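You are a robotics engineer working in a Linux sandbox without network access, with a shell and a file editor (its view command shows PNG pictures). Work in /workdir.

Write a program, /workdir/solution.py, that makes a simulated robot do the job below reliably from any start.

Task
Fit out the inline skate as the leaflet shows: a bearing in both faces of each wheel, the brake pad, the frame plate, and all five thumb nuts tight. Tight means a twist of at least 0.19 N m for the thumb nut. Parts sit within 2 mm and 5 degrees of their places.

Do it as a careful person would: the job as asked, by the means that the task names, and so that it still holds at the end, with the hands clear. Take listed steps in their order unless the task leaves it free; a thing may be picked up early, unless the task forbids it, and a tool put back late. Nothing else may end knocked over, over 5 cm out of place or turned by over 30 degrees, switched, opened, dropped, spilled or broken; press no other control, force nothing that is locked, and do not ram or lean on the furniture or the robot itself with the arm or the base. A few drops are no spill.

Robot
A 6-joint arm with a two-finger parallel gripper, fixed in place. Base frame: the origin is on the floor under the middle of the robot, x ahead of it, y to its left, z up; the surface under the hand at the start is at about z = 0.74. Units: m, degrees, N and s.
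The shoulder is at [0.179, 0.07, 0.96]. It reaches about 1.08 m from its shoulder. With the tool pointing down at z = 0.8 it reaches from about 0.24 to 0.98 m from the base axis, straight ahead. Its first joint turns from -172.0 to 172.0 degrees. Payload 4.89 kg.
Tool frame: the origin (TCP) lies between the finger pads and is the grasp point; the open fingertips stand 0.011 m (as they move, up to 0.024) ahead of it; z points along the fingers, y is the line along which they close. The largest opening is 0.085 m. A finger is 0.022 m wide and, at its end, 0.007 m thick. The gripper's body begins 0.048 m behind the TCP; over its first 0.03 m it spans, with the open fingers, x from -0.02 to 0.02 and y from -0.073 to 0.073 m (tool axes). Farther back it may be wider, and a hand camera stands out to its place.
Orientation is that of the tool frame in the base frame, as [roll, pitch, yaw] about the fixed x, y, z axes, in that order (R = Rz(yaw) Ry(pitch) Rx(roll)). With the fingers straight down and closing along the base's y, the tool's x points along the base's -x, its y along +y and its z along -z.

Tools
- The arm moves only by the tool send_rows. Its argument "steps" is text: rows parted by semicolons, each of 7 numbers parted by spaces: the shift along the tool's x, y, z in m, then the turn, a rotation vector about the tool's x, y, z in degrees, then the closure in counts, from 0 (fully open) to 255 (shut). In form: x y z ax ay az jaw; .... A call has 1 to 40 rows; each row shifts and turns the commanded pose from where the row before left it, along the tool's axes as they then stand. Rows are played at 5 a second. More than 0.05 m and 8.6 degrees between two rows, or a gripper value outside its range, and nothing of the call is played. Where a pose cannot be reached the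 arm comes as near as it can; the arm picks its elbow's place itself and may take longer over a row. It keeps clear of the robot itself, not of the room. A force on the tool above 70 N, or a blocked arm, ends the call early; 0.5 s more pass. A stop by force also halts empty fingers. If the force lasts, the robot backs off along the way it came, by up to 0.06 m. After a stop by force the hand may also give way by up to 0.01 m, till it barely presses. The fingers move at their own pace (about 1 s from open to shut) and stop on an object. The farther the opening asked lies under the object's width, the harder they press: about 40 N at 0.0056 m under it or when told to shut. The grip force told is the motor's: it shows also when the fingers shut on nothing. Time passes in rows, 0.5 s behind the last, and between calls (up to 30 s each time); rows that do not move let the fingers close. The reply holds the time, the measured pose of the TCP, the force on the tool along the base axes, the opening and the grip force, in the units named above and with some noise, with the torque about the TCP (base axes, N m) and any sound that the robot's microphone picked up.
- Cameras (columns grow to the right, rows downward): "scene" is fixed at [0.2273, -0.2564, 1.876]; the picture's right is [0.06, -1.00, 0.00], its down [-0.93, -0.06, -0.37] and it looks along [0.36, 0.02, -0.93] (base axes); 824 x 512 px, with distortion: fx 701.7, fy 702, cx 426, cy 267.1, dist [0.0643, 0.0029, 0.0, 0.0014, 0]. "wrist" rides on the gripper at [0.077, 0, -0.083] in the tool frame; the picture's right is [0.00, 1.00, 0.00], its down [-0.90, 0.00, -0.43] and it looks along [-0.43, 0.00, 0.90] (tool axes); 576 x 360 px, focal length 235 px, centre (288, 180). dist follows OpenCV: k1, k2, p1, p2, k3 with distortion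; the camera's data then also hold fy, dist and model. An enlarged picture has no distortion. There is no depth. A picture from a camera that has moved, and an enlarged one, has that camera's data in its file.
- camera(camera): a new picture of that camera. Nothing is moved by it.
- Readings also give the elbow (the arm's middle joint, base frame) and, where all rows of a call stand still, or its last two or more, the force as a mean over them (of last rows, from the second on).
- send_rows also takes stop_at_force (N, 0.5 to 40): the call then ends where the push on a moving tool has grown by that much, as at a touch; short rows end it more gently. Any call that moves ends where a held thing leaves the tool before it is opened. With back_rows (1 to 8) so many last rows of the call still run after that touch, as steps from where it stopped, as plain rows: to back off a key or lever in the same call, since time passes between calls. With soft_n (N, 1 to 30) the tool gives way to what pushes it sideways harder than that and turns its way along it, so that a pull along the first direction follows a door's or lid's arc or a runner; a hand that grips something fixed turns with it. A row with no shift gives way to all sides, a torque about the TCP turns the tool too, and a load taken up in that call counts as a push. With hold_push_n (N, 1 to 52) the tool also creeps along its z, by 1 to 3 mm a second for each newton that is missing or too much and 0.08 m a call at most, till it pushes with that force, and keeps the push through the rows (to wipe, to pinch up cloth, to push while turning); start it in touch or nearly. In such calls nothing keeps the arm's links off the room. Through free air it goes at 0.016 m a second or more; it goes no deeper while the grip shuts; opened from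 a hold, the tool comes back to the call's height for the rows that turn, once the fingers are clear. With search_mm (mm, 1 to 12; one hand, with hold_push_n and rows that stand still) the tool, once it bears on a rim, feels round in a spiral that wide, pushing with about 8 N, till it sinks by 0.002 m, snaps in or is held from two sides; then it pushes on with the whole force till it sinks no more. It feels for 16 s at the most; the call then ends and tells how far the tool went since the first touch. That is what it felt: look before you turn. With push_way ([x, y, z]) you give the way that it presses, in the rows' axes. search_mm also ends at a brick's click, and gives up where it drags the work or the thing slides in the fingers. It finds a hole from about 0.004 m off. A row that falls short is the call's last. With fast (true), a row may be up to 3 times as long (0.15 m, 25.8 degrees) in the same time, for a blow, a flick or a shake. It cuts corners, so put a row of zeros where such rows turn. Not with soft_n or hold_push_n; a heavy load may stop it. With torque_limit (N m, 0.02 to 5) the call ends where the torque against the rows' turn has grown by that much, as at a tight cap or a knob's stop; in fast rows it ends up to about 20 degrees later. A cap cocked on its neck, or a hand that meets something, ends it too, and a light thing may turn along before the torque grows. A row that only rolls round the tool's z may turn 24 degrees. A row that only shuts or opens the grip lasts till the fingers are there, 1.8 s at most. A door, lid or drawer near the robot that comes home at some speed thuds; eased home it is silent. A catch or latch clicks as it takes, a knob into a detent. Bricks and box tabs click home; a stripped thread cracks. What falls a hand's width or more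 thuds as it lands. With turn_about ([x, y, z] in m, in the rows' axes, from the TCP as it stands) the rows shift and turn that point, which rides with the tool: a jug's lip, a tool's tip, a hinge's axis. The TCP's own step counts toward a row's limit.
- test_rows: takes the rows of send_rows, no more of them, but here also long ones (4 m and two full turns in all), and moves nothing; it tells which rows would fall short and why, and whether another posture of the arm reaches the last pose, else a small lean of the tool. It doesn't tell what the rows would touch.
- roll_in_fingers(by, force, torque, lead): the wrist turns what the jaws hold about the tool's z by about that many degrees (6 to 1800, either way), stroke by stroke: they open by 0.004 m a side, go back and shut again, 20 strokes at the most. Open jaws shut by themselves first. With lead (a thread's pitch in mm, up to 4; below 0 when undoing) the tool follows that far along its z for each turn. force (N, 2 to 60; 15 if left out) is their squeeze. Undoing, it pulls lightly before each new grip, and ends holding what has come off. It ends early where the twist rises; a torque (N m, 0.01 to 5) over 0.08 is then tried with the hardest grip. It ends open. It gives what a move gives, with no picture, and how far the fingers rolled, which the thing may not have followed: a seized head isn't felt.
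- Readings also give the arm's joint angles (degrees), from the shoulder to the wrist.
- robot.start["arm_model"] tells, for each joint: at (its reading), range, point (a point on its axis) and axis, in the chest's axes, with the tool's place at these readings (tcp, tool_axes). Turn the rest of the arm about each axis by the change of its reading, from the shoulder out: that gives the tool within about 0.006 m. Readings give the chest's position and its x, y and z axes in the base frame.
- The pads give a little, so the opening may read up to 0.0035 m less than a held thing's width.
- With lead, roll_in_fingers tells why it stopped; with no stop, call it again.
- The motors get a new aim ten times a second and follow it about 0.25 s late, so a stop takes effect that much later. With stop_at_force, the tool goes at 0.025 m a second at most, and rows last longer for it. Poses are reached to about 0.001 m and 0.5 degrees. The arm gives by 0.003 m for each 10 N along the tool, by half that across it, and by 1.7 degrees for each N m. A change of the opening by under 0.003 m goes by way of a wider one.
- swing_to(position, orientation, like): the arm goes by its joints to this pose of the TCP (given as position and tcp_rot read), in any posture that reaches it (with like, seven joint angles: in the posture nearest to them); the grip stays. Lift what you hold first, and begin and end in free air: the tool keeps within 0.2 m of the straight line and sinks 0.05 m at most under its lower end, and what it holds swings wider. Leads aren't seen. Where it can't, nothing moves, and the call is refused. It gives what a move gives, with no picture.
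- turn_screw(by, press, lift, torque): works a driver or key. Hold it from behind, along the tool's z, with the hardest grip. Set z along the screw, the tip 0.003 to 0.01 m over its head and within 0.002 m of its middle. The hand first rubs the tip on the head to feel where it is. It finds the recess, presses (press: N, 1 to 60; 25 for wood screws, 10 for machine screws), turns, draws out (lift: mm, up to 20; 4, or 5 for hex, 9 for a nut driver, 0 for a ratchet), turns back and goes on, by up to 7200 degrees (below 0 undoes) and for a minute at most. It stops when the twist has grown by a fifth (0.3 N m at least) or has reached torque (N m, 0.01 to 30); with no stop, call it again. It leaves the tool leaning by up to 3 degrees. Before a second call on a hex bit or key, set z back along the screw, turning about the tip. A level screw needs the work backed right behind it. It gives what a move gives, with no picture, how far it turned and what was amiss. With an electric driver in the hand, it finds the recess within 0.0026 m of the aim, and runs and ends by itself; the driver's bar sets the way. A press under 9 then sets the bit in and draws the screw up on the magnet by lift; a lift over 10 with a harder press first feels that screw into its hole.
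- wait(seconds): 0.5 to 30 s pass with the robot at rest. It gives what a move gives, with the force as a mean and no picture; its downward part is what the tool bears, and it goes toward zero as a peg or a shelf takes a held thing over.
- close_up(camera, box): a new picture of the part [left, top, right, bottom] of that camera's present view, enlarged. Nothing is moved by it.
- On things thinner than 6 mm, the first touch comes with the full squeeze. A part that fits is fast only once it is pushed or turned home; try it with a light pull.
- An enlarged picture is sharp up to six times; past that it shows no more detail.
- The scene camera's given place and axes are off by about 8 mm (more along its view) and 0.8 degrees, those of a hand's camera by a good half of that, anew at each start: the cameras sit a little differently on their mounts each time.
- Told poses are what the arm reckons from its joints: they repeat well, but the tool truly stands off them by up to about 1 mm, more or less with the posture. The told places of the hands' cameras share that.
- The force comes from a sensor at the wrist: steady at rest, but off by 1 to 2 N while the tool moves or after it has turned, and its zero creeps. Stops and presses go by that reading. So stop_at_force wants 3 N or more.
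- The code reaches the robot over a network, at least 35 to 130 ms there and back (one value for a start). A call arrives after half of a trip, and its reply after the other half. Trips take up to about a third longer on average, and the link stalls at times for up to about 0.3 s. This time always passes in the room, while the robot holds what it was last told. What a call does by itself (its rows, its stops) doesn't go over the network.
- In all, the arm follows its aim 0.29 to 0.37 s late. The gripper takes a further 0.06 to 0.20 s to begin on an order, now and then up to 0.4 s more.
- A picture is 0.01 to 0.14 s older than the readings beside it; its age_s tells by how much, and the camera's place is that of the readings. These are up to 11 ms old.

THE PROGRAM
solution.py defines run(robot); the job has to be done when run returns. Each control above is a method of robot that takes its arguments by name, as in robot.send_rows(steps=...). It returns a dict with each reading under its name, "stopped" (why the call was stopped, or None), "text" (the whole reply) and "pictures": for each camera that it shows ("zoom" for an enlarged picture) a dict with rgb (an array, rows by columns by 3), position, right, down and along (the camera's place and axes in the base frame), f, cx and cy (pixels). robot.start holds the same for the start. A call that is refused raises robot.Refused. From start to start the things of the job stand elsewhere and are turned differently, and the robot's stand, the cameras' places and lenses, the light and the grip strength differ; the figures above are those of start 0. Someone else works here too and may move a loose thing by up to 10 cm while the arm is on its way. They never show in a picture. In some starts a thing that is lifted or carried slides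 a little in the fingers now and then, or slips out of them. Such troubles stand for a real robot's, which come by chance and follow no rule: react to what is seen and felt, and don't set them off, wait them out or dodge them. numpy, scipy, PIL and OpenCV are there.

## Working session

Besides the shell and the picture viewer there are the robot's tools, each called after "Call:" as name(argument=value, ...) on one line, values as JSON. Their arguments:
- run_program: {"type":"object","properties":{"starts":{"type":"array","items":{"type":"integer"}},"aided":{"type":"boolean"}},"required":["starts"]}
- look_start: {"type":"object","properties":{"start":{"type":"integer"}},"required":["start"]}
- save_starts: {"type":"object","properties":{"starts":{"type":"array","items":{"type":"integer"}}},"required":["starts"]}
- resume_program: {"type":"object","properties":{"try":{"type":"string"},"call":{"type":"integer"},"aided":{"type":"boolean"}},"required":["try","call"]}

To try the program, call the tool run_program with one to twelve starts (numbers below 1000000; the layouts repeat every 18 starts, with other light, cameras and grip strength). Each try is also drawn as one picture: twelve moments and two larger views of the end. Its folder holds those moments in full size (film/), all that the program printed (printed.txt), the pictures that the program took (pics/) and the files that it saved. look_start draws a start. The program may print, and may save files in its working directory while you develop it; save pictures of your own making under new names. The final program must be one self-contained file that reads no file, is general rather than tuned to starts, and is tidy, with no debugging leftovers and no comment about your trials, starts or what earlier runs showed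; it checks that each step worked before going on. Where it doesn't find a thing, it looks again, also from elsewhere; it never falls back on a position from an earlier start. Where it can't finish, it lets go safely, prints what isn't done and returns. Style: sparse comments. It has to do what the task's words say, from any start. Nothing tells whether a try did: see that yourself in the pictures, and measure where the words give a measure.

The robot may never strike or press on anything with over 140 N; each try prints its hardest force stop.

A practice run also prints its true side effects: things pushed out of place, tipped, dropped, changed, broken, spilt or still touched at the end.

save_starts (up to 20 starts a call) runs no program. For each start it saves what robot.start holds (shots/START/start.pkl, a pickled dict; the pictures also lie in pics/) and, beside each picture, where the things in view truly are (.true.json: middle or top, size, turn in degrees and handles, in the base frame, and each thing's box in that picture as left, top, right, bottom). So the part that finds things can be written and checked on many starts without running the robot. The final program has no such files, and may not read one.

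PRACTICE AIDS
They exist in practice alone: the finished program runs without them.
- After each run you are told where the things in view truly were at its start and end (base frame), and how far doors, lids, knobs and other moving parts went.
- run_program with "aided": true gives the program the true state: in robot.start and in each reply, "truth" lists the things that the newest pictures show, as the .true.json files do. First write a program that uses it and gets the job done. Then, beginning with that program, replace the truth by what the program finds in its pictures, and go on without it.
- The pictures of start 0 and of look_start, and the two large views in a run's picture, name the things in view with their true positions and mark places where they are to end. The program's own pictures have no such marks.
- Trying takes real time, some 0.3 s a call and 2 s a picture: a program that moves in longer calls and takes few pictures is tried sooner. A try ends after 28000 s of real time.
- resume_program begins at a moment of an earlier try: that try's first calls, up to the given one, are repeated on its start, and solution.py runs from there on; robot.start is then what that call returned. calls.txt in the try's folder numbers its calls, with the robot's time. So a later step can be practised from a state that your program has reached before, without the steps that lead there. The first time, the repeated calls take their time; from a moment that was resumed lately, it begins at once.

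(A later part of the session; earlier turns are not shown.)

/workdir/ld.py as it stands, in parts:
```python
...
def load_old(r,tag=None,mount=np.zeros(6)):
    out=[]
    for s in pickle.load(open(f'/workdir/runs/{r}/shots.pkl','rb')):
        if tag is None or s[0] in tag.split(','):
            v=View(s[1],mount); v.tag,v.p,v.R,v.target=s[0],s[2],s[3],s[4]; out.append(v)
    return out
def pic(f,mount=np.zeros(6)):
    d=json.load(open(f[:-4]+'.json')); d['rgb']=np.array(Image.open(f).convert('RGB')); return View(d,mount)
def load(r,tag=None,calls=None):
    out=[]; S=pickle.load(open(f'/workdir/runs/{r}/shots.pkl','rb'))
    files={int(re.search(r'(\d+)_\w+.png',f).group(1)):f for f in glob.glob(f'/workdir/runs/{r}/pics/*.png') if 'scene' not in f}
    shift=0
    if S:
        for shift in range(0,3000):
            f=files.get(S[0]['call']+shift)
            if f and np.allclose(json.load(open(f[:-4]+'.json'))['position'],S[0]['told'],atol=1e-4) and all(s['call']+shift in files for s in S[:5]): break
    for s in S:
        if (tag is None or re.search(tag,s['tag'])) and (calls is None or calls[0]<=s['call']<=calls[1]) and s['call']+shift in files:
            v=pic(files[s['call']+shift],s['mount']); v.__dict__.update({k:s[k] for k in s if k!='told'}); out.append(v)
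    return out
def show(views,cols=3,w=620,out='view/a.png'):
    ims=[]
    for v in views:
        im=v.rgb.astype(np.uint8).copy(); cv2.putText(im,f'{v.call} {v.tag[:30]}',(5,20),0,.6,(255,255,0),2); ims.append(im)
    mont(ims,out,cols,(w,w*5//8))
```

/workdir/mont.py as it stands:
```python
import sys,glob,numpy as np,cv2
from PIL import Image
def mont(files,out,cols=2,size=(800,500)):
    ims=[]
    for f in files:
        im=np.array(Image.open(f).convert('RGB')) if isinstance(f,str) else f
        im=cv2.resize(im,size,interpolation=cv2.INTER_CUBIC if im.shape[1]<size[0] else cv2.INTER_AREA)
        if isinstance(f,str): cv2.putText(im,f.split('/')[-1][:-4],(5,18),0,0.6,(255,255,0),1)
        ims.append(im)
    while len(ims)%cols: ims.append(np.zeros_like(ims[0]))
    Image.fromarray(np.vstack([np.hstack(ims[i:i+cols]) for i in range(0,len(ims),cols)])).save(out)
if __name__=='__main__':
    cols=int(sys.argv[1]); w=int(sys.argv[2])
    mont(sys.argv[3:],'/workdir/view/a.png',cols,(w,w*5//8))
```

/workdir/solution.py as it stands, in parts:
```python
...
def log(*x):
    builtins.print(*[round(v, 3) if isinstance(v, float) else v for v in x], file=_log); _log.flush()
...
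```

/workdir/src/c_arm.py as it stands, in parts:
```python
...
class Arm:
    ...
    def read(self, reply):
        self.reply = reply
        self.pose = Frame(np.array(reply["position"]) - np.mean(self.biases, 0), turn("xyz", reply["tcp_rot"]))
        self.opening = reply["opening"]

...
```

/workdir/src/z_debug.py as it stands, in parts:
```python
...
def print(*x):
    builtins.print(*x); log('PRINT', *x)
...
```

```bash
cd /workdir; grep -v '^       ' runs/018_start14/log.txt | cut -c1-230 | head -120; cat runs/018_start14/printed.txt | tail -5
```

```text
leaflet (np.float64(-0.3599999999999999), np.float64(0.06800000000000012)) 406 [0.74 0.94]
leaflet (np.float64(-0.3579999999999999), np.float64(0.07000000000000012)) 406 [0.74 0.94]
loose bearing [[-267.01 -322.34 -322.72 -267.53 -268.83 -324.16 -265.99 -324.79]
 [ -62.17  -62.37   48.01  103.53   -6.48   -6.71   47.61  103.74]]
loose wheel [[ -81.15 -430.72 -455.17]
 [ -86.54  -92.69   67.16]]
loose brake pad [[311.99]
 [-29.71]]
loose thumb nut [[ 313.04  453.15  501.24  290.62  412.98]
 [-102.4   -78.87  -25.27  241.7   129.08]]
bare 148
table -1.003
mount 46 8 [ 0.23  4.49 -4.04] [ 0.52 -0.3   0.42] [0.08 0.22 0.46]
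stud 0 Circle(centre=array([ 0.65, -0.04,  0.79]), scale=np.float64(0.9969357464368978), squash=np.float64(0.0), spread=np.float64(1.4158840184777805e-05)) [-0.08  0.92  0.  ] 1.303
stud 1 Circle(centre=array([ 0.65, -0.1 ,  0.79]), scale=np.float64(0.9975789057771268), squash=np.float64(0.0), spread=np.float64(1.7626388043652353e-05)) [-0.09  1.11  0.  ] 0.319
stud 2 Circle(centre=array([ 0.65, -0.16,  0.79]), scale=np.float64(0.9973541059072059), squash=np.float64(0.0), spread=np.float64(1.9339493140864006e-05)) [0.02 0.96 0.  ] 0.602
stud 3 Circle(centre=array([ 0.65, -0.22,  0.79]), scale=np.float64(0.9986552316990874), squash=np.float64(0.0), spread=np.float64(1.915582118986025e-05)) [-0.06  0.99  0.  ] 0.795
stud 4 Circle(centre=array([ 0.66, -0.28,  0.79]), scale=np.float64(0.9972689544080404), squash=np.float64(0.0), spread=np.float64(1.611357234747583e-05)) [0.07 1.02 0.  ] 1.286
skate [ 649.58 -158.3   739.  ] -89.969 0.114
leaflet (np.float64(-0.35399999999999987), np.float64(0.07400000000000012)) 410 [0.74 0.94]
loose bearing [[-267.05 -323.19 -266.88 -322.76 -266.57 -323.15 -266.6  -323.07]
 [ -63.76  -63.31   -7.67   48.5   104.21   -7.77   48.57  103.61]]
loose wheel [[ -81.79 -433.53 -455.31]
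 [ -88.4   -93.21   68.21]]
loose brake pad [[314.91]
 [-33.2 ]]
loose thumb nut [[ 315.32  456.3   507.14  425.19  297.05]
 [-106.81  -83.32  -29.81  126.41  240.4 ]]
bare 148
===== lower bearing 1 42 66.5
   best [0 6 0] worth 23.8 clear 90.6 stretch 0.510 roll 13
   measure bearing (array([586.41, 109.81, 763.  ]), np.float64(1.0056), np.float64(0.022), np.float64(18.26212053482186))
   best [0.03 0.  ] worth 12.0 clear 55.2 stretch 0.426 roll 2
   measure bearing (array([586.66, 109.88, 763.  ]), np.float64(1.0078), np.float64(0.036), np.float64(18.09250527560482))
   at hover bearing [586.41 109.81 756.  ] [0.25 0.07 0.  ] ([0.587, 0.11, 0.76], -90.0, 0, [0.757, 0.764])
   held [-0.05  0.   20.18]
   in hand bearing (array([-1.13,  0.5 ,  0.  ]), array([ 0.11,  0.49, -1.65]), np.float64(0.009), np.float64(0.086))
   on stud lower bearing 1 0 0 depth 36.6 [-0.08 -0.51 50.9 ]
   feel top [-121.5    0.     0. ] rise 0.9
===== lower bearing 2 62 103.1
   best [0 6 0] worth 23.8 clear 143.8 stretch 0.524 roll 12
   measure bearing (array([586.62, 165.76, 763.  ]), np.float64(1.0064), np.float64(0.027), np.float64(18.433298292175664))
   best [0.03 0.  ] worth 12.0 clear 55.2 stretch 0.441 roll -4
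   measure bearing (array([586.9 , 166.01, 763.  ]), np.float64(1.01), np.float64(0.035), np.float64(18.389922366366363))
   at hover bearing [586.62 165.76 756.  ] [0.28 0.24 0.  ] ([0.587, 0.166, 0.76], -90.0, 0, [0.757, 0.764])
   held [ 0.13  0.   20.11]
   in hand bearing (array([-0.24,  0.25, -0.  ]), array([ 0.75,  0.24, -1.34]), np.float64(0.006), np.float64(0.09))
   on stud lower bearing 2 0 0 depth 36.7 [ 0.37  0.28 50.8 ]
   feel top [-59.5   0.    0. ] rise 0.6
===== lower bearing 3 85 142.1
   best [0 6 0] worth 23.8 clear 81.8 stretch 0.563 roll 12
   measure bearing (array([642.41, 109.87, 763.  ]), np.float64(1.006), np.float64(0.025), np.float64(18.33344908075378))
   best [0.03 0.  ] worth 12.0 clear 50.6 stretch 0.482 roll 2
   measure bearing (array([642.83, 109.81, 763.  ]), np.float64(1.0089), np.float64(0.036), np.float64(18.243808029369234))
   at hover bearing [642.41 109.87 756.  ] [ 0.42 -0.05  0.  ] ([0.643, 0.11, 0.76], -90.0, 0, [0.757, 0.764])
   held [ 0.7   0.   20.32]
   in hand bearing (array([-0.06,  0.41,  0.  ]), array([ 0.87,  0.41, -1.27]), np.float64(0.012), np.float64(0.074))
   on stud lower bearing 3 0 0 depth 37.3 [ 0.33  0.17 50.2 ]
   feel top [2.5 0.  0. ] rise 0.8
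===== lower bearing 4 107 180.4
   best [0 6 0] worth 23.8 clear 130.2 stretch 0.628 roll 10
   measure bearing (array([698.5 , 166.19, 763.  ]), np.float64(1.0043), np.float64(0.024), np.float64(17.964758645587267))
   best [0.03 0.  ] worth 12.0 clear 55.2 stretch 0.550 roll -3
   measure bearing (array([698.84, 165.71, 763.  ]), np.float64(1.0082), np.float64(0.035), np.float64(18.145353426175006))
   at hover bearing [698.5  166.19 756.  ] [ 0.34 -0.48  0.  ] ([0.699, 0.166, 0.76], -90.0, 0, [0.757, 0.764])
   held [-0.11  0.   19.41]
   in hand bearing (array([-0.7 ,  0.41,  0.  ]), array([ 0.43,  0.41, -1.51]), np.float64(0.013), np.float64(0.07))
   on stud lower bearing 4 0 0 depth 35.5 [-0.01 -1.   52.  ]
   feel top [64.5  0.   0. ] rise 0.6
===== wheel 1 131 223.8
   best [0 6 0] worth 23.8 clear 63.4 stretch 0.481 roll 13
   measure wheel (array([559.63, -76.22, 761.  ]), np.float64(1.0068), np.float64(0.027), np.float64(1.5133937574736365))
   best [40.03  0.  ] worth 12.0 clear 20.6 stretch 0.389 roll 64
   measure wheel (array([559.69, -75.8 , 761.  ]), np.float64(1.0102), np.float64(0.025), np.float64(1.403398034693737))
   at hover wheel [559.63 -76.22 739.  ] [0.06 0.41 0.  ] ([0.56, -0.076, 0.751], 169.0, 0, [0.74, 0.762])
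   held [-3.35  0.   25.22]
   in hand wheel (array([-0.35,  0.64,  0.  ]), array([ 0.81,  0.64, -1.34]), np.float64(0.002), np.float64(0.047))
   on stud wheel 1 0 0 depth 38.2 [ 0.22  0.1  49.31]
   feel top [-121.5    0.     0. ] rise 0.3
===== wheel 2 152 259.6
   best [0 6 0] worth 23.8 clear 133.2 stretch 0.539 roll 12
   measure wheel (array([554.34, 279.  , 761.  ]), np.float64(1.0069), np.float64(0.027), np.float64(1.5504299820474898))
   best [40.03  0.  ] worth 12.0 clear 16.0 stretch 0.452 roll 24
   measure wheel (array([554.78, 279.4 , 761.  ]), np.float64(1.0101), np.float64(0.028), np.float64(1.3836425513226231))
   at hover wheel [554.34 279.   739.  ] [0.45 0.4  0.  ] ([0.555, 0.279, 0.751], -31.0, 0, [0.74, 0.762])
   held [-3.25  0.   24.61]
   in hand wheel (array([-0.66,  0.52,  0.  ]), array([ 0.51,  0.52, -1.36]), np.float64(-0.002), np.float64(0.069))
   on stud wheel 2 0 0 depth 35.0 [ 0.18 -0.01 52.48]
   feel top [-59.5   0.    0. ] rise 0.3
===== wheel 3 175 301.7
   best [0 6 0] worth 23.8 clear 44.4 stretch 0.689 roll 10
   measure wheel (array([719.51, 299.97, 761.  ]), np.float64(1.0054), np.float64(0.024), np.float64(1.2011460265673577))
   best [40.03  0.  ] worth 12.0 clear 42.6 stretch 0.612 roll 26
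   measure wheel (array([719.68, 300.02, 761.  ]), np.float64(1.0084), np.float64(0.027), np.float64(1.1465160728031378))
   at hover wheel [719.51 299.97 739.  ] [0.17 0.05 0.  ] ([0.72, 0.3, 0.751], 47.0, 0, [0.74, 0.762])
   held [-3.13  0.   24.71]
   in hand wheel (array([-0.1 ,  0.27, -0.  ]), array([ 0.74,  0.27, -0.98]), np.float64(-0.005), np.float64(0.163))
   on stud wheel 3 0 0 depth 38.3 [-0.32 -0.51 49.21]
   feel top [2.5 0.  0. ] rise 0.2
===== wheel 4 195 340.5
   best [ 0 10  0] worth 23.0 clear 46.4 stretch 0.798 roll 8
   measure wheel (array([855.53, 307.33, 761.  ]), np.float64(1.0048), np.float64(0.027), np.float64(1.0710228540253866))
   best [40.03  0.  ] worth 12.0 clear 42.6 stretch 0.742 roll 28
   measure wheel (array([855.46, 307.52, 761.  ]), np.float64(1.0059), np.float64(0.024), np.float64(0.8113195158674671))
   at hover wheel [855.53 307.33 739.  ] [-0.07  0.19  0.  ] ([0.856, 0.307, 0.751], 64.0, 0, [0.74, 0.762])
   held [-3.07  0.   24.88]
   in hand wheel (array([-0.4 ,  0.66, -0.  ]), array([ 0.49,  0.66, -1.03]), np.float64(0.008), np.float64(0.051))
   on stud wheel 4 0 0 depth 36.1 [-0.51 -0.07 51.4 ]
   feel top [64.5  0.   0. ] rise 0.4
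===== upper bearing 1 258 437.8
   best [0 6 0] worth 23.8 clear 80.3 stretch 0.670 roll 10
   measure bearing (array([754.34, 109.68, 763.  ]), np.float64(1.0044), np.float64(0.032), np.float64(17.99539364400289))
   best [0.03 0.  ] worth 12.0 clear 34.9 stretch 0.594 roll 2
   measure bearing (array([754.53, 109.75, 763.  ]), np.float64(1.0069), np.float64(0.041), np.float64(17.96400753097123))
   at hover bearing [754.34 109.68 756.  ] [0.19 0.07 0.  ] ([0.755, 0.11, 0.76], -90.0, 0, [0.757, 0.764])
   held [ 0.43  0.   19.98]
   in hand bearing (array([-0.34,  0.56,  0.  ]), array([ 0.53,  0.55, -1.18]), np.float64(0.001), np.float64(0.093))
   on stud upper bearing 1 0 0 depth 12.7 [ 0.07  0.26 74.8 ]
   feel top [-121.5    0.     0. ] rise 0.6
   seen home (array([-0.06, -0.4 ,  1.21]), np.float64(0.022142797022203894))
The skate is fitted out.
```

View /workdir/runs/018_start14/film.png

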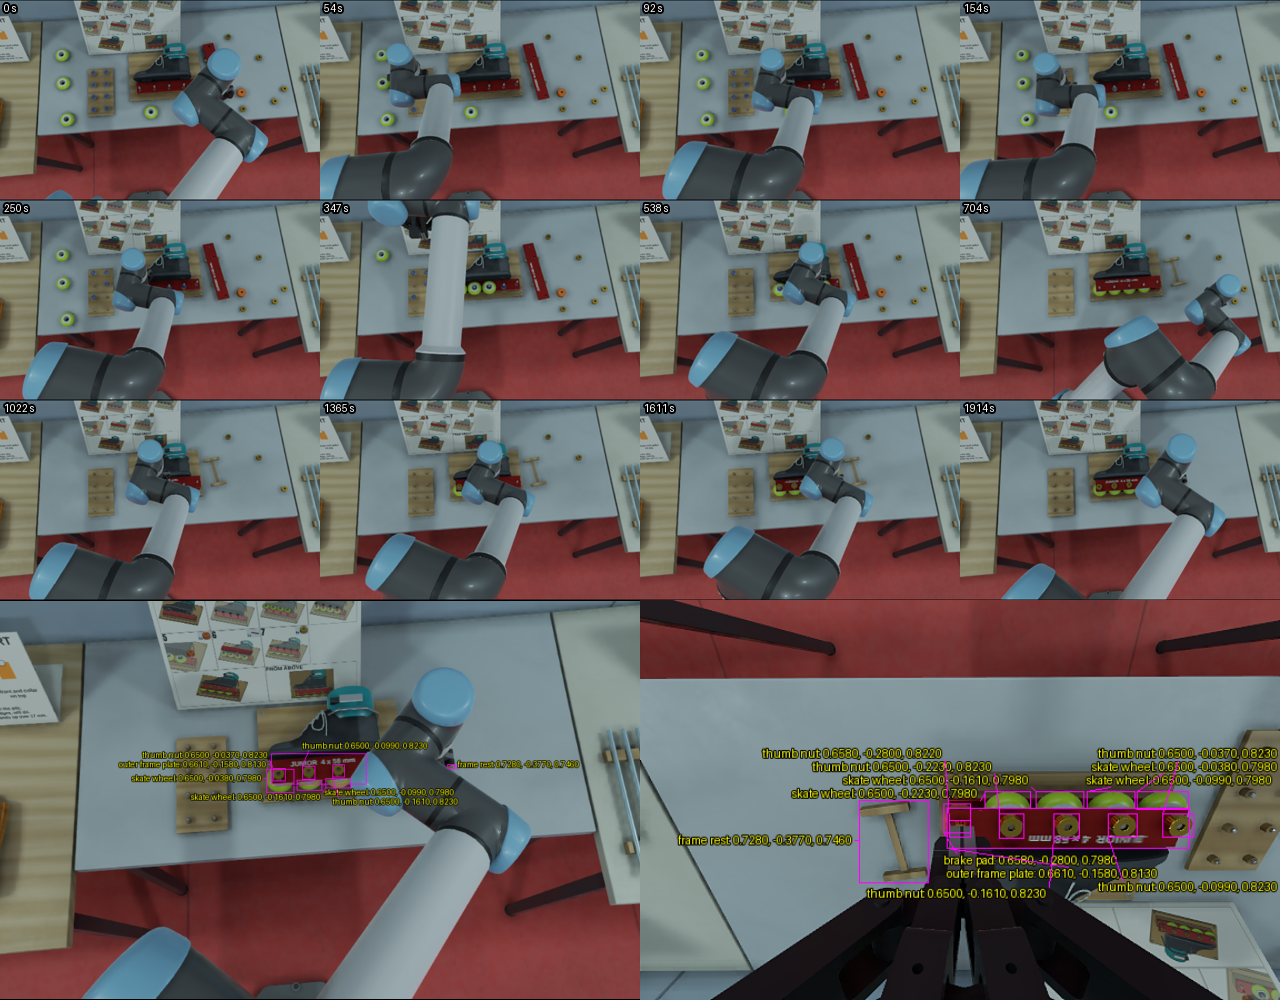

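```bash
cd /workdir && ls -l --time-style=full-iso solution.py runs/018_start14/log.txt runs/018_start14/film.png | cut -c24-; cat > lg.sh <<'EOF'
#!/bin/bash
# lg.sh RUN [from-regex] : condensed log
sed -E 's/np\.float64\(([-0-9.e]*[0-9])\)/\1/g; s/([0-9]\.[0-9]{3})[0-9]+/\1/g; s/array\(//g; s/\]\)/]/g; s/  +/ /g' runs/$1/log.txt
EOF
chmod +x lg.sh; ./lg.sh 018_start14 | sed -n '/===== brake/,$p' | grep -v -E '^ [0-9]+ [0-9.]+ ' | cut -c1-200; ./lg.sh 018_start14 | grep -E "roll \[" | cut -c1-260
```

```text
t 1409351 1970-01-01 00:00:00.000000000 +0000 runs/018_start14/film.png
t   83363 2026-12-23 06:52:27.509365465 +0000 runs/018_start14/log.txt
t   66176 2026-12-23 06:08:46.235527038 +0000 solution.py
===== brake pad 356 592.7
 best [0 6 0] worth 23.8 clear 177.5 stretch 0.697 roll 9
 measure brake pad ([ 617.29, -476.44, 761. ], 1.009, 0.025, 2.167)
 best [45.03 0. ] worth 12.0 clear 26.6 stretch 0.624 roll 96
 measure brake pad ([ 616.6 , -476.27, 761. ], 1.014, 0.034, 1.985)
 at hover brake pad [ 617.29 -476.44 739. ] [-0.69 0.17 0. ] ([0.617, -0.476, 0.751], 28.0, 0, [0.74, 0.762]
 held [ 0.2 0. 27.78]
 in hand brake pad ([ 0.04, 0.32, -0. ], [ 1.68, 0.32, -2.08], 0.023, 0.042)
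 on stud brake pad 0 0 depth 36.8 [-0.24 -0.64 50.7 ]
 feel top [121.5 8. 0. ] rise 0.7
===== plate 379 633.8
 best [0 6 0] worth 23.8 clear 221.4 stretch 0.783 roll 9
plates [Frame(origin=[ 0.73, -0.39, 0.76], axes=[[ 0.99, -0.13, 0. ],
 [ 0.13, 0.99, 0. ],
 [ 0. , 0. , 1. ]])] ([0.728, -0.377, 0.755], 8.0, 0, [0.752, 0.758]
 best [0.01 0. 0. ] worth 6.0 clear 20.3 stretch 0.663 roll 46
 plate fit [1.28 0.01 1.04] [0.18 0.48] [ 0. -0.03 -0. 0.06 0. -0.03] [1.048, 1.043, 1.013]
 plate fit [ 0. -0. -0.02] [-0.02 0. ] [ 0. -0.03 -0. 0.05 0. -0.03] [1.039, 1.036, 1.008]
 held plate [ 7.8 -10.78 10.93] [-179.9 0.2 -179.78]
 plate fit [-0.2 0.05 0.76] [ 0.2 -0.01] [ 0. -0.03 -0. 0.06 0. -0.03] [1.002, 1.041, 0.96]
 plate fit [ 0. -0. -0.01] [-0.02 0. ] [-0. -0.03 0. 0.06 -0. -0.03] [0.992, 1.035, 0.954]
 plate in hand [ 8. -10.73 10.18] [-179.9 0.02 -179.77] [ 7.95 10.75 -9.85] ([0.661, -0.158, 0.873], -90.0, 0, [0.87, 0.876]
 plate fit [ 0.35 -0.26 -0.26] [-0.14 0.13] [-0. 0.02 0. -0.03 -0. 0.02] [1.054, 1.033, 0.977]
 plate fit [ 0. -0. -0.01] [-0.01 0. ] [-0. 0.01 0. -0.03 -0. 0.01] [1.058, 1.035, 0.975]
 plate in hand [ 7.65 -10.99 10.44] [-179.9 0.17 -179.9 ] [ 7.6 10.99 -9.6 ] ([0.659, -0.158, 0.846], -90.0, 25, [0.832, 0.859]
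 plate on studs 0 0 [-0.15 -0.06 83.86] ([0.659, -0.158, 0.83], -90.0, 25, [0.817, 0.844]
 feel top [-28.5 2. 0. ] rise 0.8
 feel top [-90.5 2. 0. ] rise 0.9
 feel top [93. 2. 0.] rise 0.8
===== thumb nut 1 411 694.5
 best [0 6 0] worth 23.8 clear 169.5 stretch 0.642 roll 10
 measure thumb nut ([ 543.29, -473.5 , 753. ], 0.994, 0.261, -1.247)
 best [0.03 0. ] worth 12.0 clear 33.0 stretch 0.566 roll 55
 measure thumb nut ([ 543.15, -473.08, 753. ], 0.994, 0.18, -0.808)
 at hover thumb nut [ 543.29 -473.5 739. ] [-0.14 0.42 0. ] ([0.568, -0.614, 0.747], -104.0, 0, [0.74, 0.754]
 held [-0.09 0. 25.39]
 in hand thumb nut ([-0.98, 0.66, -0.01], [-0.58, 0.66, -0.54], 0.004, 0.216)
 on stud thumb nut 1 0 0 depth 3.9 [-0.02 0.37 83.61]
 feel top [-121.5 0. 0. ] rise 8.2
 feel top [-121.5 0. 0. ] rise 0.7
===== thumb nut 2 444 906.7
 best [0 6 0] worth 23.8 clear 109.6 stretch 0.760 roll 9
 measure thumb nut ([ 567.56, -614.34, 753. ], 0.998, 0.21, -0.278)
 best [0.03 0. ] worth 12.0 clear 36.5 stretch 0.688 roll 60
 measure thumb nut ([ 567.19, -613.71, 753. ], 0.993, 0.184, -0.944)
 at hover thumb nut [ 567.56 -614.34 739. ] [-0.37 0.64 0. ] ([0.568, -0.614, 0.747], -104.0, 0, [0.74, 0.754]
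 held [-0.52 0. 25.19]
 in hand thumb nut ([-0.1 , 0.47, 0. ], [-0.23, 0.47, 0.18], 0.02, 0.248)
 on stud thumb nut 2 0 0 depth 3.2 [ 0.19 -0.06 84.3 ]
 feel top [-59.5 0. 0. ] rise 8.2
 feel top [-59.5 0. 0. ] rise 0.8
===== thumb nut 3 481 1126.0
 best [ 0 14 0] worth 22.2 clear 69.7 stretch 0.796 roll 8
 measure thumb nut ([ 620.96, -665.32, 753. ], 0.996, 0.142, -0.782)
 best [0.03 0. ] worth 12.0 clear 43.7 stretch 0.762 roll 58
 measure thumb nut ([ 620.79, -665.52, 753. ], 0.993, 0.134, -0.973)
 at hover thumb nut [ 620.96 -665.32 739. ] [-0.17 -0.19 0. ] ([0.779, -0.583, 0.747], 36.0, 0, [0.74, 0.754]
 held [-0.33 0. 25.99]
SLIPPED
 best [0 6 0] worth 23.8 clear 190.9 stretch 0.658 roll 10
strays thumb nut [[395.81, -77.08, 14. ]]
 best [0 6 0] worth 23.8 clear 137.7 stretch 0.719 roll 9
 measure thumb nut ([ 573.94, -556.35, 753. ], 1.000, 0.208, 0.072)
 best [0.03 0. ] worth 12.0 clear 43.7 stretch 0.648 roll 57
 measure thumb nut ([ 573.87, -555.79, 753. ], 0.994, 0.154, -0.836)
 at hover thumb nut [ 573.94 -556.35 739. ] [-0.07 0.56 0. ] ([0.779, -0.583, 0.747], 36.0, 0, [0.74, 0.754]
 held [ 0.8 0. 25.09]
 in hand thumb nut ([-0.36, 0.76, -0. ], [-0.54, 0.76, 0.24], 0.016, 0.22)
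 on stud thumb nut 3 0 0 depth 3.2 [-0.09 0.4 84.3 ]
 feel top [2.5 0. 0. ] rise 8.2
 feel top [2.5 0. 0. ] rise 0.7
===== thumb nut 4 531 1374.6
 best [ 0 22 0] worth 20.6 clear 98.9 stretch 0.793 roll 8
 measure thumb nut ([ 778.21, -582.55, 753. ], 0.992, 0.207, -1.766)
 best [-79.05 6. ] worth 5.1 clear 43.4 stretch 0.796 roll -33
 measure thumb nut ([ 778.57, -583.07, 753. ], 0.993, 0.153, -0.865)
 at hover thumb nut [ 778.21 -582.55 739. ] [ 0.36 -0.52 0. ] ([0.779, -0.583, 0.747], 36.0, 0, [0.74, 0.754]
 held [ 0.08 0. 26.52]
 best [] worth 23.3 clear 44.1 stretch 0.737 roll -32
 set down [ 739.58 -538.3 739. ] [ 0.43 -0.17 -0.5 ]
 best [ 0 14 0] worth 22.2 clear 126.4 stretch 0.793 roll 8
 measure thumb nut ([ 740.22, -537.78, 753. ], 0.995, 0.195, -0.985)
 best [0.03 0. ] worth 12.0 clear 43.7 stretch 0.759 roll 47
 measure thumb nut ([ 740.29, -537.57, 753. ], 0.993, 0.179, -0.909)
 at hover thumb nut [ 740.22 -537.78 739. ] [0.07 0.21 0. ] ([0.74, -0.538, 0.747], 37.0, 0, [0.74, 0.754]
 held [ 0.98 0. 25.58]
 in hand thumb nut ([-0.72, 0.45, 0. ], [-1.28, 0.45, 0.75], 0.019, 0.28)
 on stud thumb nut 4 0 0 depth 3.0 [-0.1 -0.06 84.5 ]
 feel top [64.5 0. 0. ] rise 8.3
 feel top [64.5 0. 0. ] rise 0.8
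===== thumb nut 5 581 1619.1
 best [ 0 26 0] worth 19.8 clear 118.6 stretch 0.786 roll 8
 measure thumb nut ([ 893.41, -457.64, 753. ], 0.99, 0.186, -2.291)
 best [-63.77 12. ] worth 4.2 clear 43.2 stretch 0.799 roll -28
 measure thumb nut ([ 893.75, -457.62, 753. ], 0.987, 0.202, -1.507)
 at hover thumb nut [ 893.41 -457.64 739. ] [0.34 0.02 0. ] ([0.65, -0.223, 0.823], 36.0, 0, [0.816, 0.83]
 held [ 0.93 0. 26.47]
 best [] worth 21.9 clear 42.8 stretch 0.714 roll -28
 set down [ 789.58 -468.3 739. ] [ 0.04 -0.18 -0.3 ]
 best [ 0 14 0] worth 22.2 clear 157.4 stretch 0.793 roll 8
 measure thumb nut ([ 789.79, -468.8 , 753. ], 0.995, 0.153, -0.971)
 best [0.03 0. ] worth 12.0 clear 30.1 stretch 0.759 roll 41
 measure thumb nut ([ 789.94, -468.81, 753. ], 0.996, 0.216, -0.557)
 at hover thumb nut [ 789.79 -468.8 739. ] [ 0.14 -0.01 0. ] ([0.65, -0.223, 0.823], 36.0, 0, [0.816, 0.83]
 held [-0.07 0. 25.68]
 in hand thumb nut None
 best [] worth 19.0 clear 43.7 stretch 0.682 roll 42
 set down [ 689.58 -478.3 739. ] [0.06 0.66 0. ]
 best [0 6 0] worth 23.8 clear 169.5 stretch 0.755 roll 9
 measure thumb nut None
strays thumb nut []
 best [0 6 0] worth 23.8 clear 169.5 stretch 0.753 roll 9
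 measure thumb nut ([ 689.71, -477.66, 753. ], 0.998, 0.196, -0.261)
 best [0.03 0. ] worth 12.0 clear 25.8 stretch 0.681 roll 47
 measure thumb nut ([ 689.46, -477.5 , 753. ], 0.994, 0.177, -0.802)
 at hover thumb nut [ 689.71 -477.66 739. ] [-0.25 0.16 0. ] ([0.65, -0.223, 0.823], 36.0, 0, [0.816, 0.83]
 held [ 0.31 0. 24.98]
 in hand thumb nut ([-0.32, 0.18, -0. ], [-0.93, 0.18, 0.8 ], 0.017, 0.297)
 on stud thumb nut 5 0 0 depth 4.2 [ 0.31 0.04 83.3 ]
 feel top [121.5 8. 0. ] rise 7.3
 feel top [121.5 8. 0. ] rise -0.1
PRINT The skate is fitted out.
 437 801.7 roll/screw_down/fit 0 roll [649.8 -36.9 848.3] yaw -170 lag 0.0 F [-0.3, 3.3, -2.7] op 0.038 0.0 ['fingers rolled: 1070.0', 'strokes: 7']
 438 864.4 roll/screw_down/fit 0 roll [649.6 -37.4 846. ] yaw -170 lag 0.0 F [-0.7, 2.8, -2.8] op 0.037 0.1 ['fingers rolled: 900.0', 'strokes: 6']
 439 898.7 roll/screw_down/fit 0 roll [650.1 -37.2 845.2] yaw 3 lag 0.0 F [-0.1, 0.1, 0.1] op 0.036 0.1 ['fingers rolled: 181.0', 'strokes: 4', 'stopped: the twist at the wrist rose to the torque asked for']
 474 1021.6 roll/screw_down/fit 0 roll [649.6 -99.1 847.5] yaw -169 lag 0.0 F [-0.6, 2.6, -3.0] op 0.037 0.1 ['fingers rolled: 1070.0', 'strokes: 7']
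 475 1084.1 roll/screw_down/fit 0 roll [650.3 -98.9 845.7] yaw -169 lag 0.0 F [-0.3, 2.1, -2.4] op 0.037 0.1 ['fingers rolled: 900.0', 'strokes: 6']
 476 1117.7 roll/screw_down/fit 0 roll [650. -98.8 845.5] yaw -4 lag 0.0 F [-0.2, 0.1, 0.5] op 0.036 0.0 ['fingers rolled: 182.0', 'strokes: 4', 'stopped: the twist at the wrist rose to the torque asked for']
 524 1259.9 roll/screw_down/fit 0 roll [ 650. -160.8 846.8] yaw 180 lag 0.0 F [-0.4, 2.4, -2.3] op 0.038 0.1 ['fingers rolled: 1080.0', 'strokes: 7']
 525 1321.6 roll/screw_down/fit 0 roll [ 649.5 -160.6 842.9] yaw 180 lag 0.0 F [-0.5, 2.1, -2.5] op 0.038 0.1 ['fingers rolled: 900.0', 'strokes: 6']
 526 1365.5 roll/screw_down/fit 0 roll [ 650.4 -161.3 842.4] yaw -46 lag 0.0 F [-0.3, 1.1, -0.2] op 0.037 0.1 ['fingers rolled: 201.0', 'strokes: 5', 'stopped: the twist at the wrist rose to the torque asked for']
 574 1514.6 roll/screw_down/fit 0 roll [ 650.2 -223.3 846.2] yaw -180 lag 0.0 F [0.4, 2.7, -2.8] op 0.038 0.0 ['fingers rolled: 1080.0', 'strokes: 7']
 575 1576.8 roll/screw_down/fit 0 roll [ 650. -223.4 844.6] yaw -180 lag 0.0 F [0.3, 2.9, -3.0] op 0.037 0.1 ['fingers rolled: 900.0', 'strokes: 6']
 576 1610.7 roll/screw_down/fit 0 roll [ 649.9 -223.3 844.2] yaw -13 lag 0.0 F [0.7, 0.6, -0.3] op 0.036 0.0 ['fingers rolled: 182.0', 'strokes: 4', 'stopped: the twist at the wrist rose to the torque asked for']
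 653 1805.6 roll/screw_down/fit 0 roll [ 657.8 -279.7 846.2] yaw 170 lag 0.0 F [-0.7, 2.5, -2.5] op 0.037 0.0 ['fingers rolled: 1090.0', 'strokes: 7']
 654 1867.9 roll/screw_down/fit 0 roll [ 658.4 -280.2 842.6] yaw 169 lag 0.0 F [-0.8, 3.0, -2.5] op 0.037 0.1 ['fingers rolled: 900.0', 'strokes: 6']
 655 1902.8 roll/screw_down/fit 0 roll [ 658.3 -280.1 842.5] yaw -13 lag 0.0 F [-0.8, -0.2, 0.1] op 0.037 0.1 ['fingers rolled: 230.0', 'strokes: 4', 'stopped: the twist at the wrist rose to the torque asked for']
```

```bash
cd /workdir && cat > t15.py <<'EOF'
from ld import *
V=load('018_start14')
print([(v.call,v.tag[:12]) for v in V][:22])
S=[v for v in V if 'survey' in v.tag][:2]
N=[v for v in V if v.call>411 and v.target is not None]
print([(v.call,v.tag[:18]) for v in N])
show(S+N[:3]+N[-7:],4,480)
EOF
python3 t15.py
```

```text
[]
[]Traceback (most recent call last):
  File "/workdir/t15.py", line 7, in <module>
    show(S+N[:3]+N[-7:],4,480)
    ~~~~^^^^^^^^^^^^^^^^^^^^^^
  File "/workdir/ld.py", line 32, in show
    mont(ims,out,cols,(w,w*5//8))
    ~~~~^^^^^^^^^^^^^^^^^^^^^^^^^
  File "/workdir/mont.py", line 11, in mont
    Image.fromarray(np.vstack([np.hstack(ims[i:i+cols]) for i in range(0,len(ims),cols)])).save(out)
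                    ~~~~~~~~~^^^^^^^^^^^^^^^^^^^^^^^^^^^^^^^^^^^^^^^^^^^^^^^^^^^^^^^^^^^^
    return _nx.concatenate(arrs, 0, dtype=dtype, casting=casting)
           ~~~~~~~~~~~~~~~^^^^^^^^^^^^^^^^^^^^^^^^^^^^^^^^^^^^^^^
ValueError: need at least one array to concatenate
```

View /workdir/view/a.png

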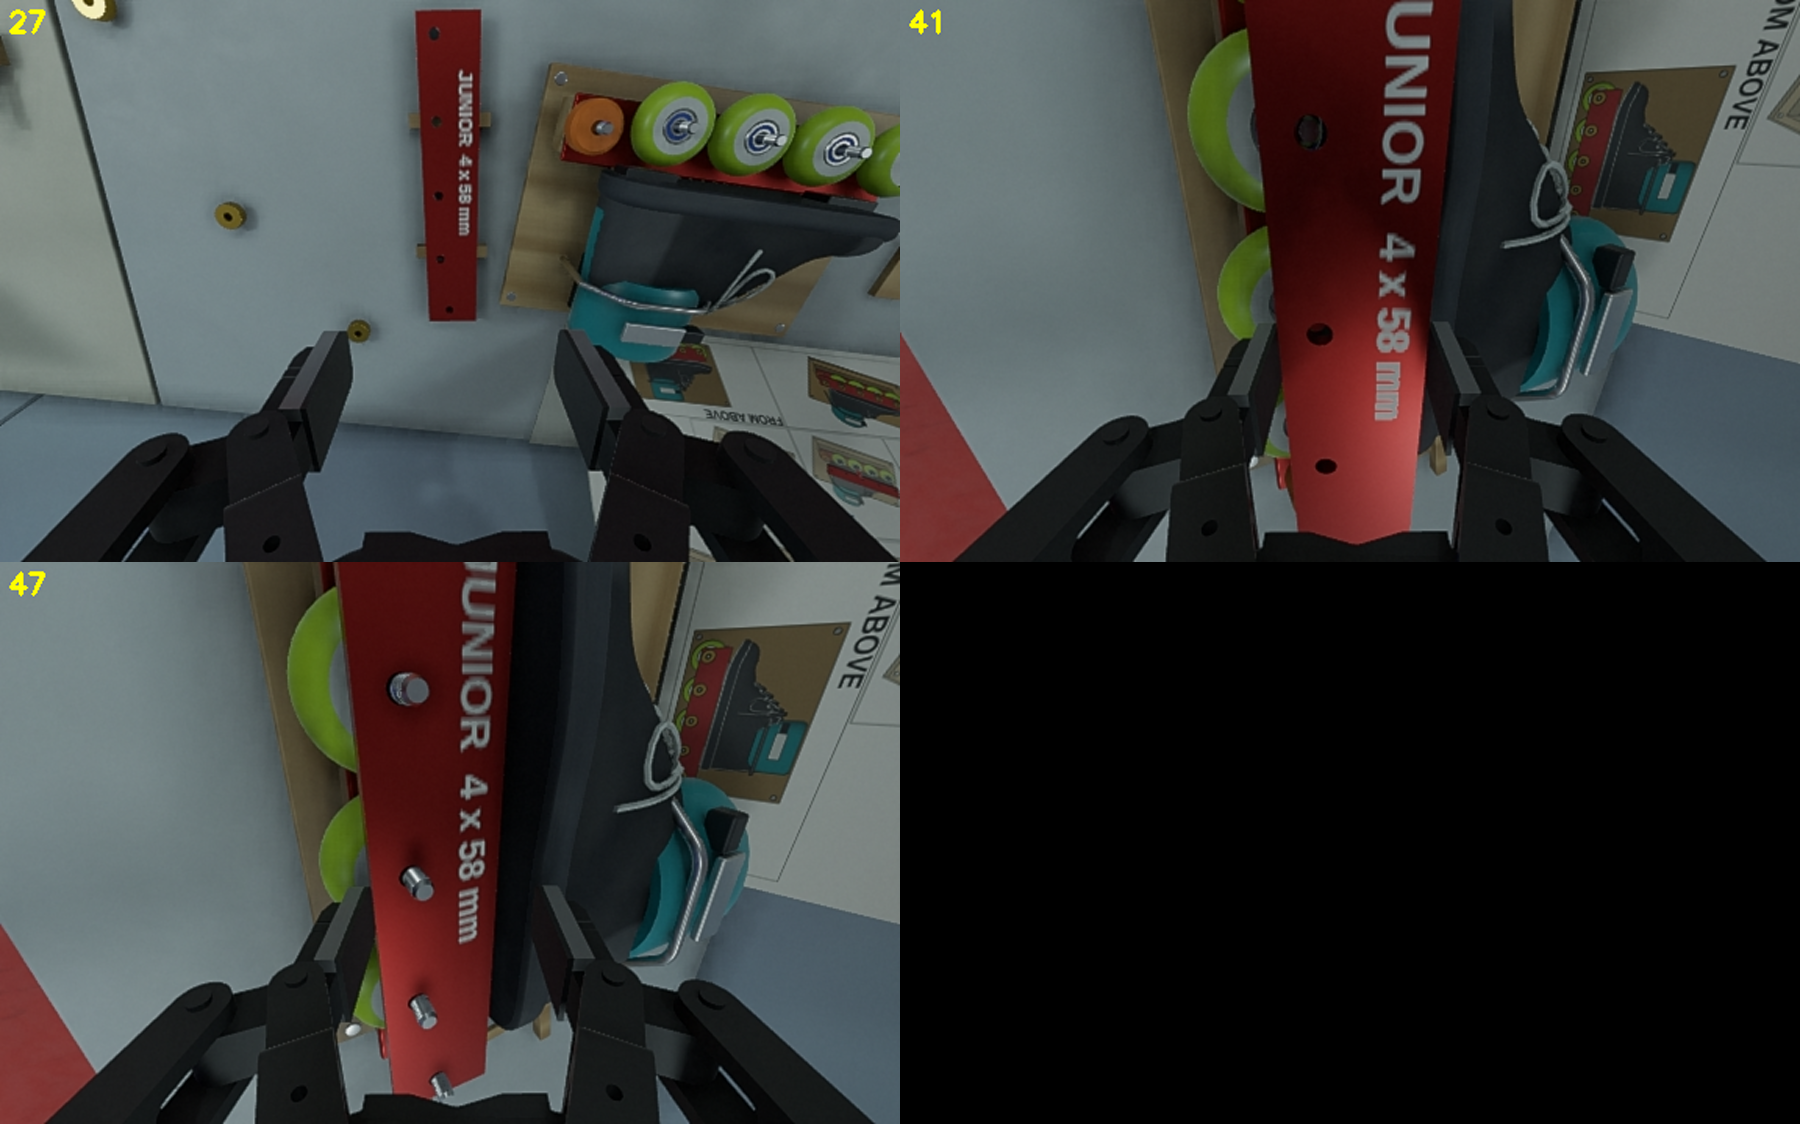

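```bash
cd /workdir && ls runs/018_start14/pics | grep png | tr '\n' ' ' | cut -c1-1500; ls runs/018_start14/pics | wc -l; python3 -c "
import pickle
S=pickle.load(open('runs/018_start14/shots.pkl','rb')); print(len(S),[s['call'] for s in S][:30])"; ls -la runs/018_start14
```

```text
000_scene.png 000_wrist.png 003_wrist.png 006_wrist.png 008_wrist.png 010_wrist.png 013_wrist.png 015_wrist.png 017_wrist.png 027_zoom.png 030_zoom.png 032_zoom.png 035_zoom.png 037_zoom.png 040_zoom.png 043_zoom.png 045_zoom.png 047_zoom.png 050_zoom.png 052_zoom.png 055_wrist.png 056_zoom.png 058_zoom.png 066_zoom.png 080_wrist.png 081_zoom.png 083_zoom.png 091_zoom.png 108_wrist.png 109_zoom.png 111_zoom.png 118_zoom.png 134_wrist.png 135_zoom.png 137_zoom.png 145_zoom.png 161_wrist.png 162_zoom.png 164_zoom.png 171_zoom.png 185_wrist.png 186_zoom.png 188_zoom.png 195_zoom.png 210_wrist.png 211_zoom.png 213_zoom.png 220_zoom.png 232_wrist.png 235_wrist.png 237_wrist.png 239_wrist.png 241_wrist.png 243_wrist.png 245_wrist.png 247_wrist.png 249_wrist.png 252_wrist.png 254_wrist.png 256_wrist.png 258_wrist.png 260_wrist.png 262_wrist.png 264_wrist.png 266_wrist.png 268_wrist.png 271_wrist.png 274_wrist.png 275_zoom.png 277_zoom.png 285_zoom.png 300_wrist.png 301_zoom.png 303_zoom.png 309_zoom.png 321_zoom.png 323_wrist.png 324_zoom.png 326_zoom.png 333_zoom.png 348_zoom.png 350_wrist.png 351_zoom.png 353_zoom.png 359_zoom.png 374_zoom.png 376_wrist.png 377_zoom.png 379_zoom.png 387_zoom.png 401_zoom.png 403_wrist.png 404_zoom.png 406_zoom.png 413_zoom.png 428_wrist.png 430_zoom.png 436_zoom.png 438_zoom.png 461_wrist.png 462_zoom.png 464_zoom.png 471_zoom.png 499_wrist.png 500_zoom.png 502_zoom.png 508_zoom.png 537_wrist.png 538_zoom.png 540_zoom.png 550_wrist.png 552_wrist.p
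280
138 [3, 5, 7, 9, 11, 13, 15, 22, 24, 26, 28, 30, 32, 34, 36, 38, 40, 42, 44, 45, 47, 53, 64, 65, 67, 73, 87, 88, 90, 96]
total 1620
drwxr-xr-x  4 agent agent    4096 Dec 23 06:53 .
drwxr-xr-x 38 agent agent    4096 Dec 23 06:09 ..
-rw-r--r--  1 agent agent   14395 Jan  1  1970 calls.txt
drwxr-xr-x  2 agent agent    4096 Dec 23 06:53 film
-rw-r--r--  1 agent agent 1409351 Jan  1  1970 film.png
-rw-r--r--  1 agent agent   83363 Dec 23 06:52 log.txt
drwxr-xr-x  2 agent agent   12288 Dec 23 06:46 pics
-rw-r--r--  1 agent agent      25 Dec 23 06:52 printed.txt
-rw-r--r--  1 agent agent   38586 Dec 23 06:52 shots.pkl
-rw-r--r--  1 agent agent   66176 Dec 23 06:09 solution.py
```

```bash
cd /workdir && python3 - <<'EOF'
s=open('ld.py').read()
a=s.index("    files={int"); b=s.index("    return out\ndef show")
s=s[:a]+'''    files=sorted([f for f in glob.glob(f'/workdir/runs/{r}/pics/*.png') if 'scene' not in f],key=lambda f:int(re.search(r'(\\d+)_\\w+.png',f).group(1)))
    k=0
    for s in S:
        while k<len(files) and not np.allclose(json.load(open(files[k][:-4]+'.json'))['position'],s['told'],atol=1e-5): k+=1
        if k>=len(files): break
        if (tag is None or re.search(tag,s['tag'])) and (calls is None or calls[0]<=s['call']<=calls[1]):
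            v=pic(files[k],s['mount']); v.__dict__.update({q:s[q] for q in s if q!='told'}); v.file=files[k]; out.append(v)
        k+=1
'''+s[b:]
open('ld.py','w').write(s)
EOF
python3 t15.py; python3 -c "
from ld import *
V=load('018_start14'); t0=os.path.getmtime(V[0].file)
T={int(l.split()[0]):float(l.split()[1]) for l in open('runs/018_start14/calls.txt')}
print([(v.call,round(T[v.call]),round(os.path.getmtime(v.file)-t0)) for v in V[::7]])"
```

```text
[(3, 'find_skate/l'), (5, 'learn_bench'), (7, 'survey/learn'), (9, 'survey/learn'), (11, 'survey/learn'), (13, 'survey/learn'), (15, 'survey/learn'), (22, 'calibrate/le'), (24, 'calibrate/le'), (26, 'calibrate/le'), (28, 'calibrate/le'), (30, 'calibrate/le'), (32, 'calibrate/le'), (34, 'measure_stud'), (36, 'measure_stud'), (38, 'measure_stud'), (40, 'measure_stud'), (42, 'measure_stud'), (44, 'locate/pick/'), (45, 'measure/loca'), (47, 'measure/pick'), (53, 'check_hold/s')]
[(414, 'measure/locate/pic'), (416, 'measure/pick/fit'), (422, 'check_hold/slide_o'), (448, 'measure/locate/pic'), (450, 'measure/pick/fit'), (456, 'check_hold/slide_o'), (484, 'measure/locate/pic'), (486, 'measure/pick/fit'), (498, 'measure/locate/pic'), (500, 'measure/pick/fit'), (506, 'check_hold/slide_o'), (534, 'measure/locate/pic'), (536, 'measure/pick/fit'), (548, 'measure/locate/pic'), (550, 'measure/pick/fit'), (556, 'check_hold/slide_o'), (584, 'measure/locate/pic'), (586, 'measure/pick/fit'), (598, 'measure/locate/pic'), (600, 'measure/pick/fit'), (606, 'check_hold/slide_o'), (614, 'measure/locate/pic'), (628, 'measure/locate/pic'), (630, 'measure/pick/fit'), (636, 'check_hold/slide_o')]
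[(3, 4, 0), (22, 38, 0), (36, 61, 0), (53, 86, 0), (90, 147, 0), (134, 226, 0), (177, 306, 0), (203, 351, 0), (217, 368, 0), (231, 385, 0), (261, 442, 0), (291, 490, 0), (332, 554, 0), (361, 599, 0), (414, 698, 0), (483, 1130, 0), (506, 1168, 0), (556, 1422, 0), (606, 1666, 0), (625, 1698, 0)]
```

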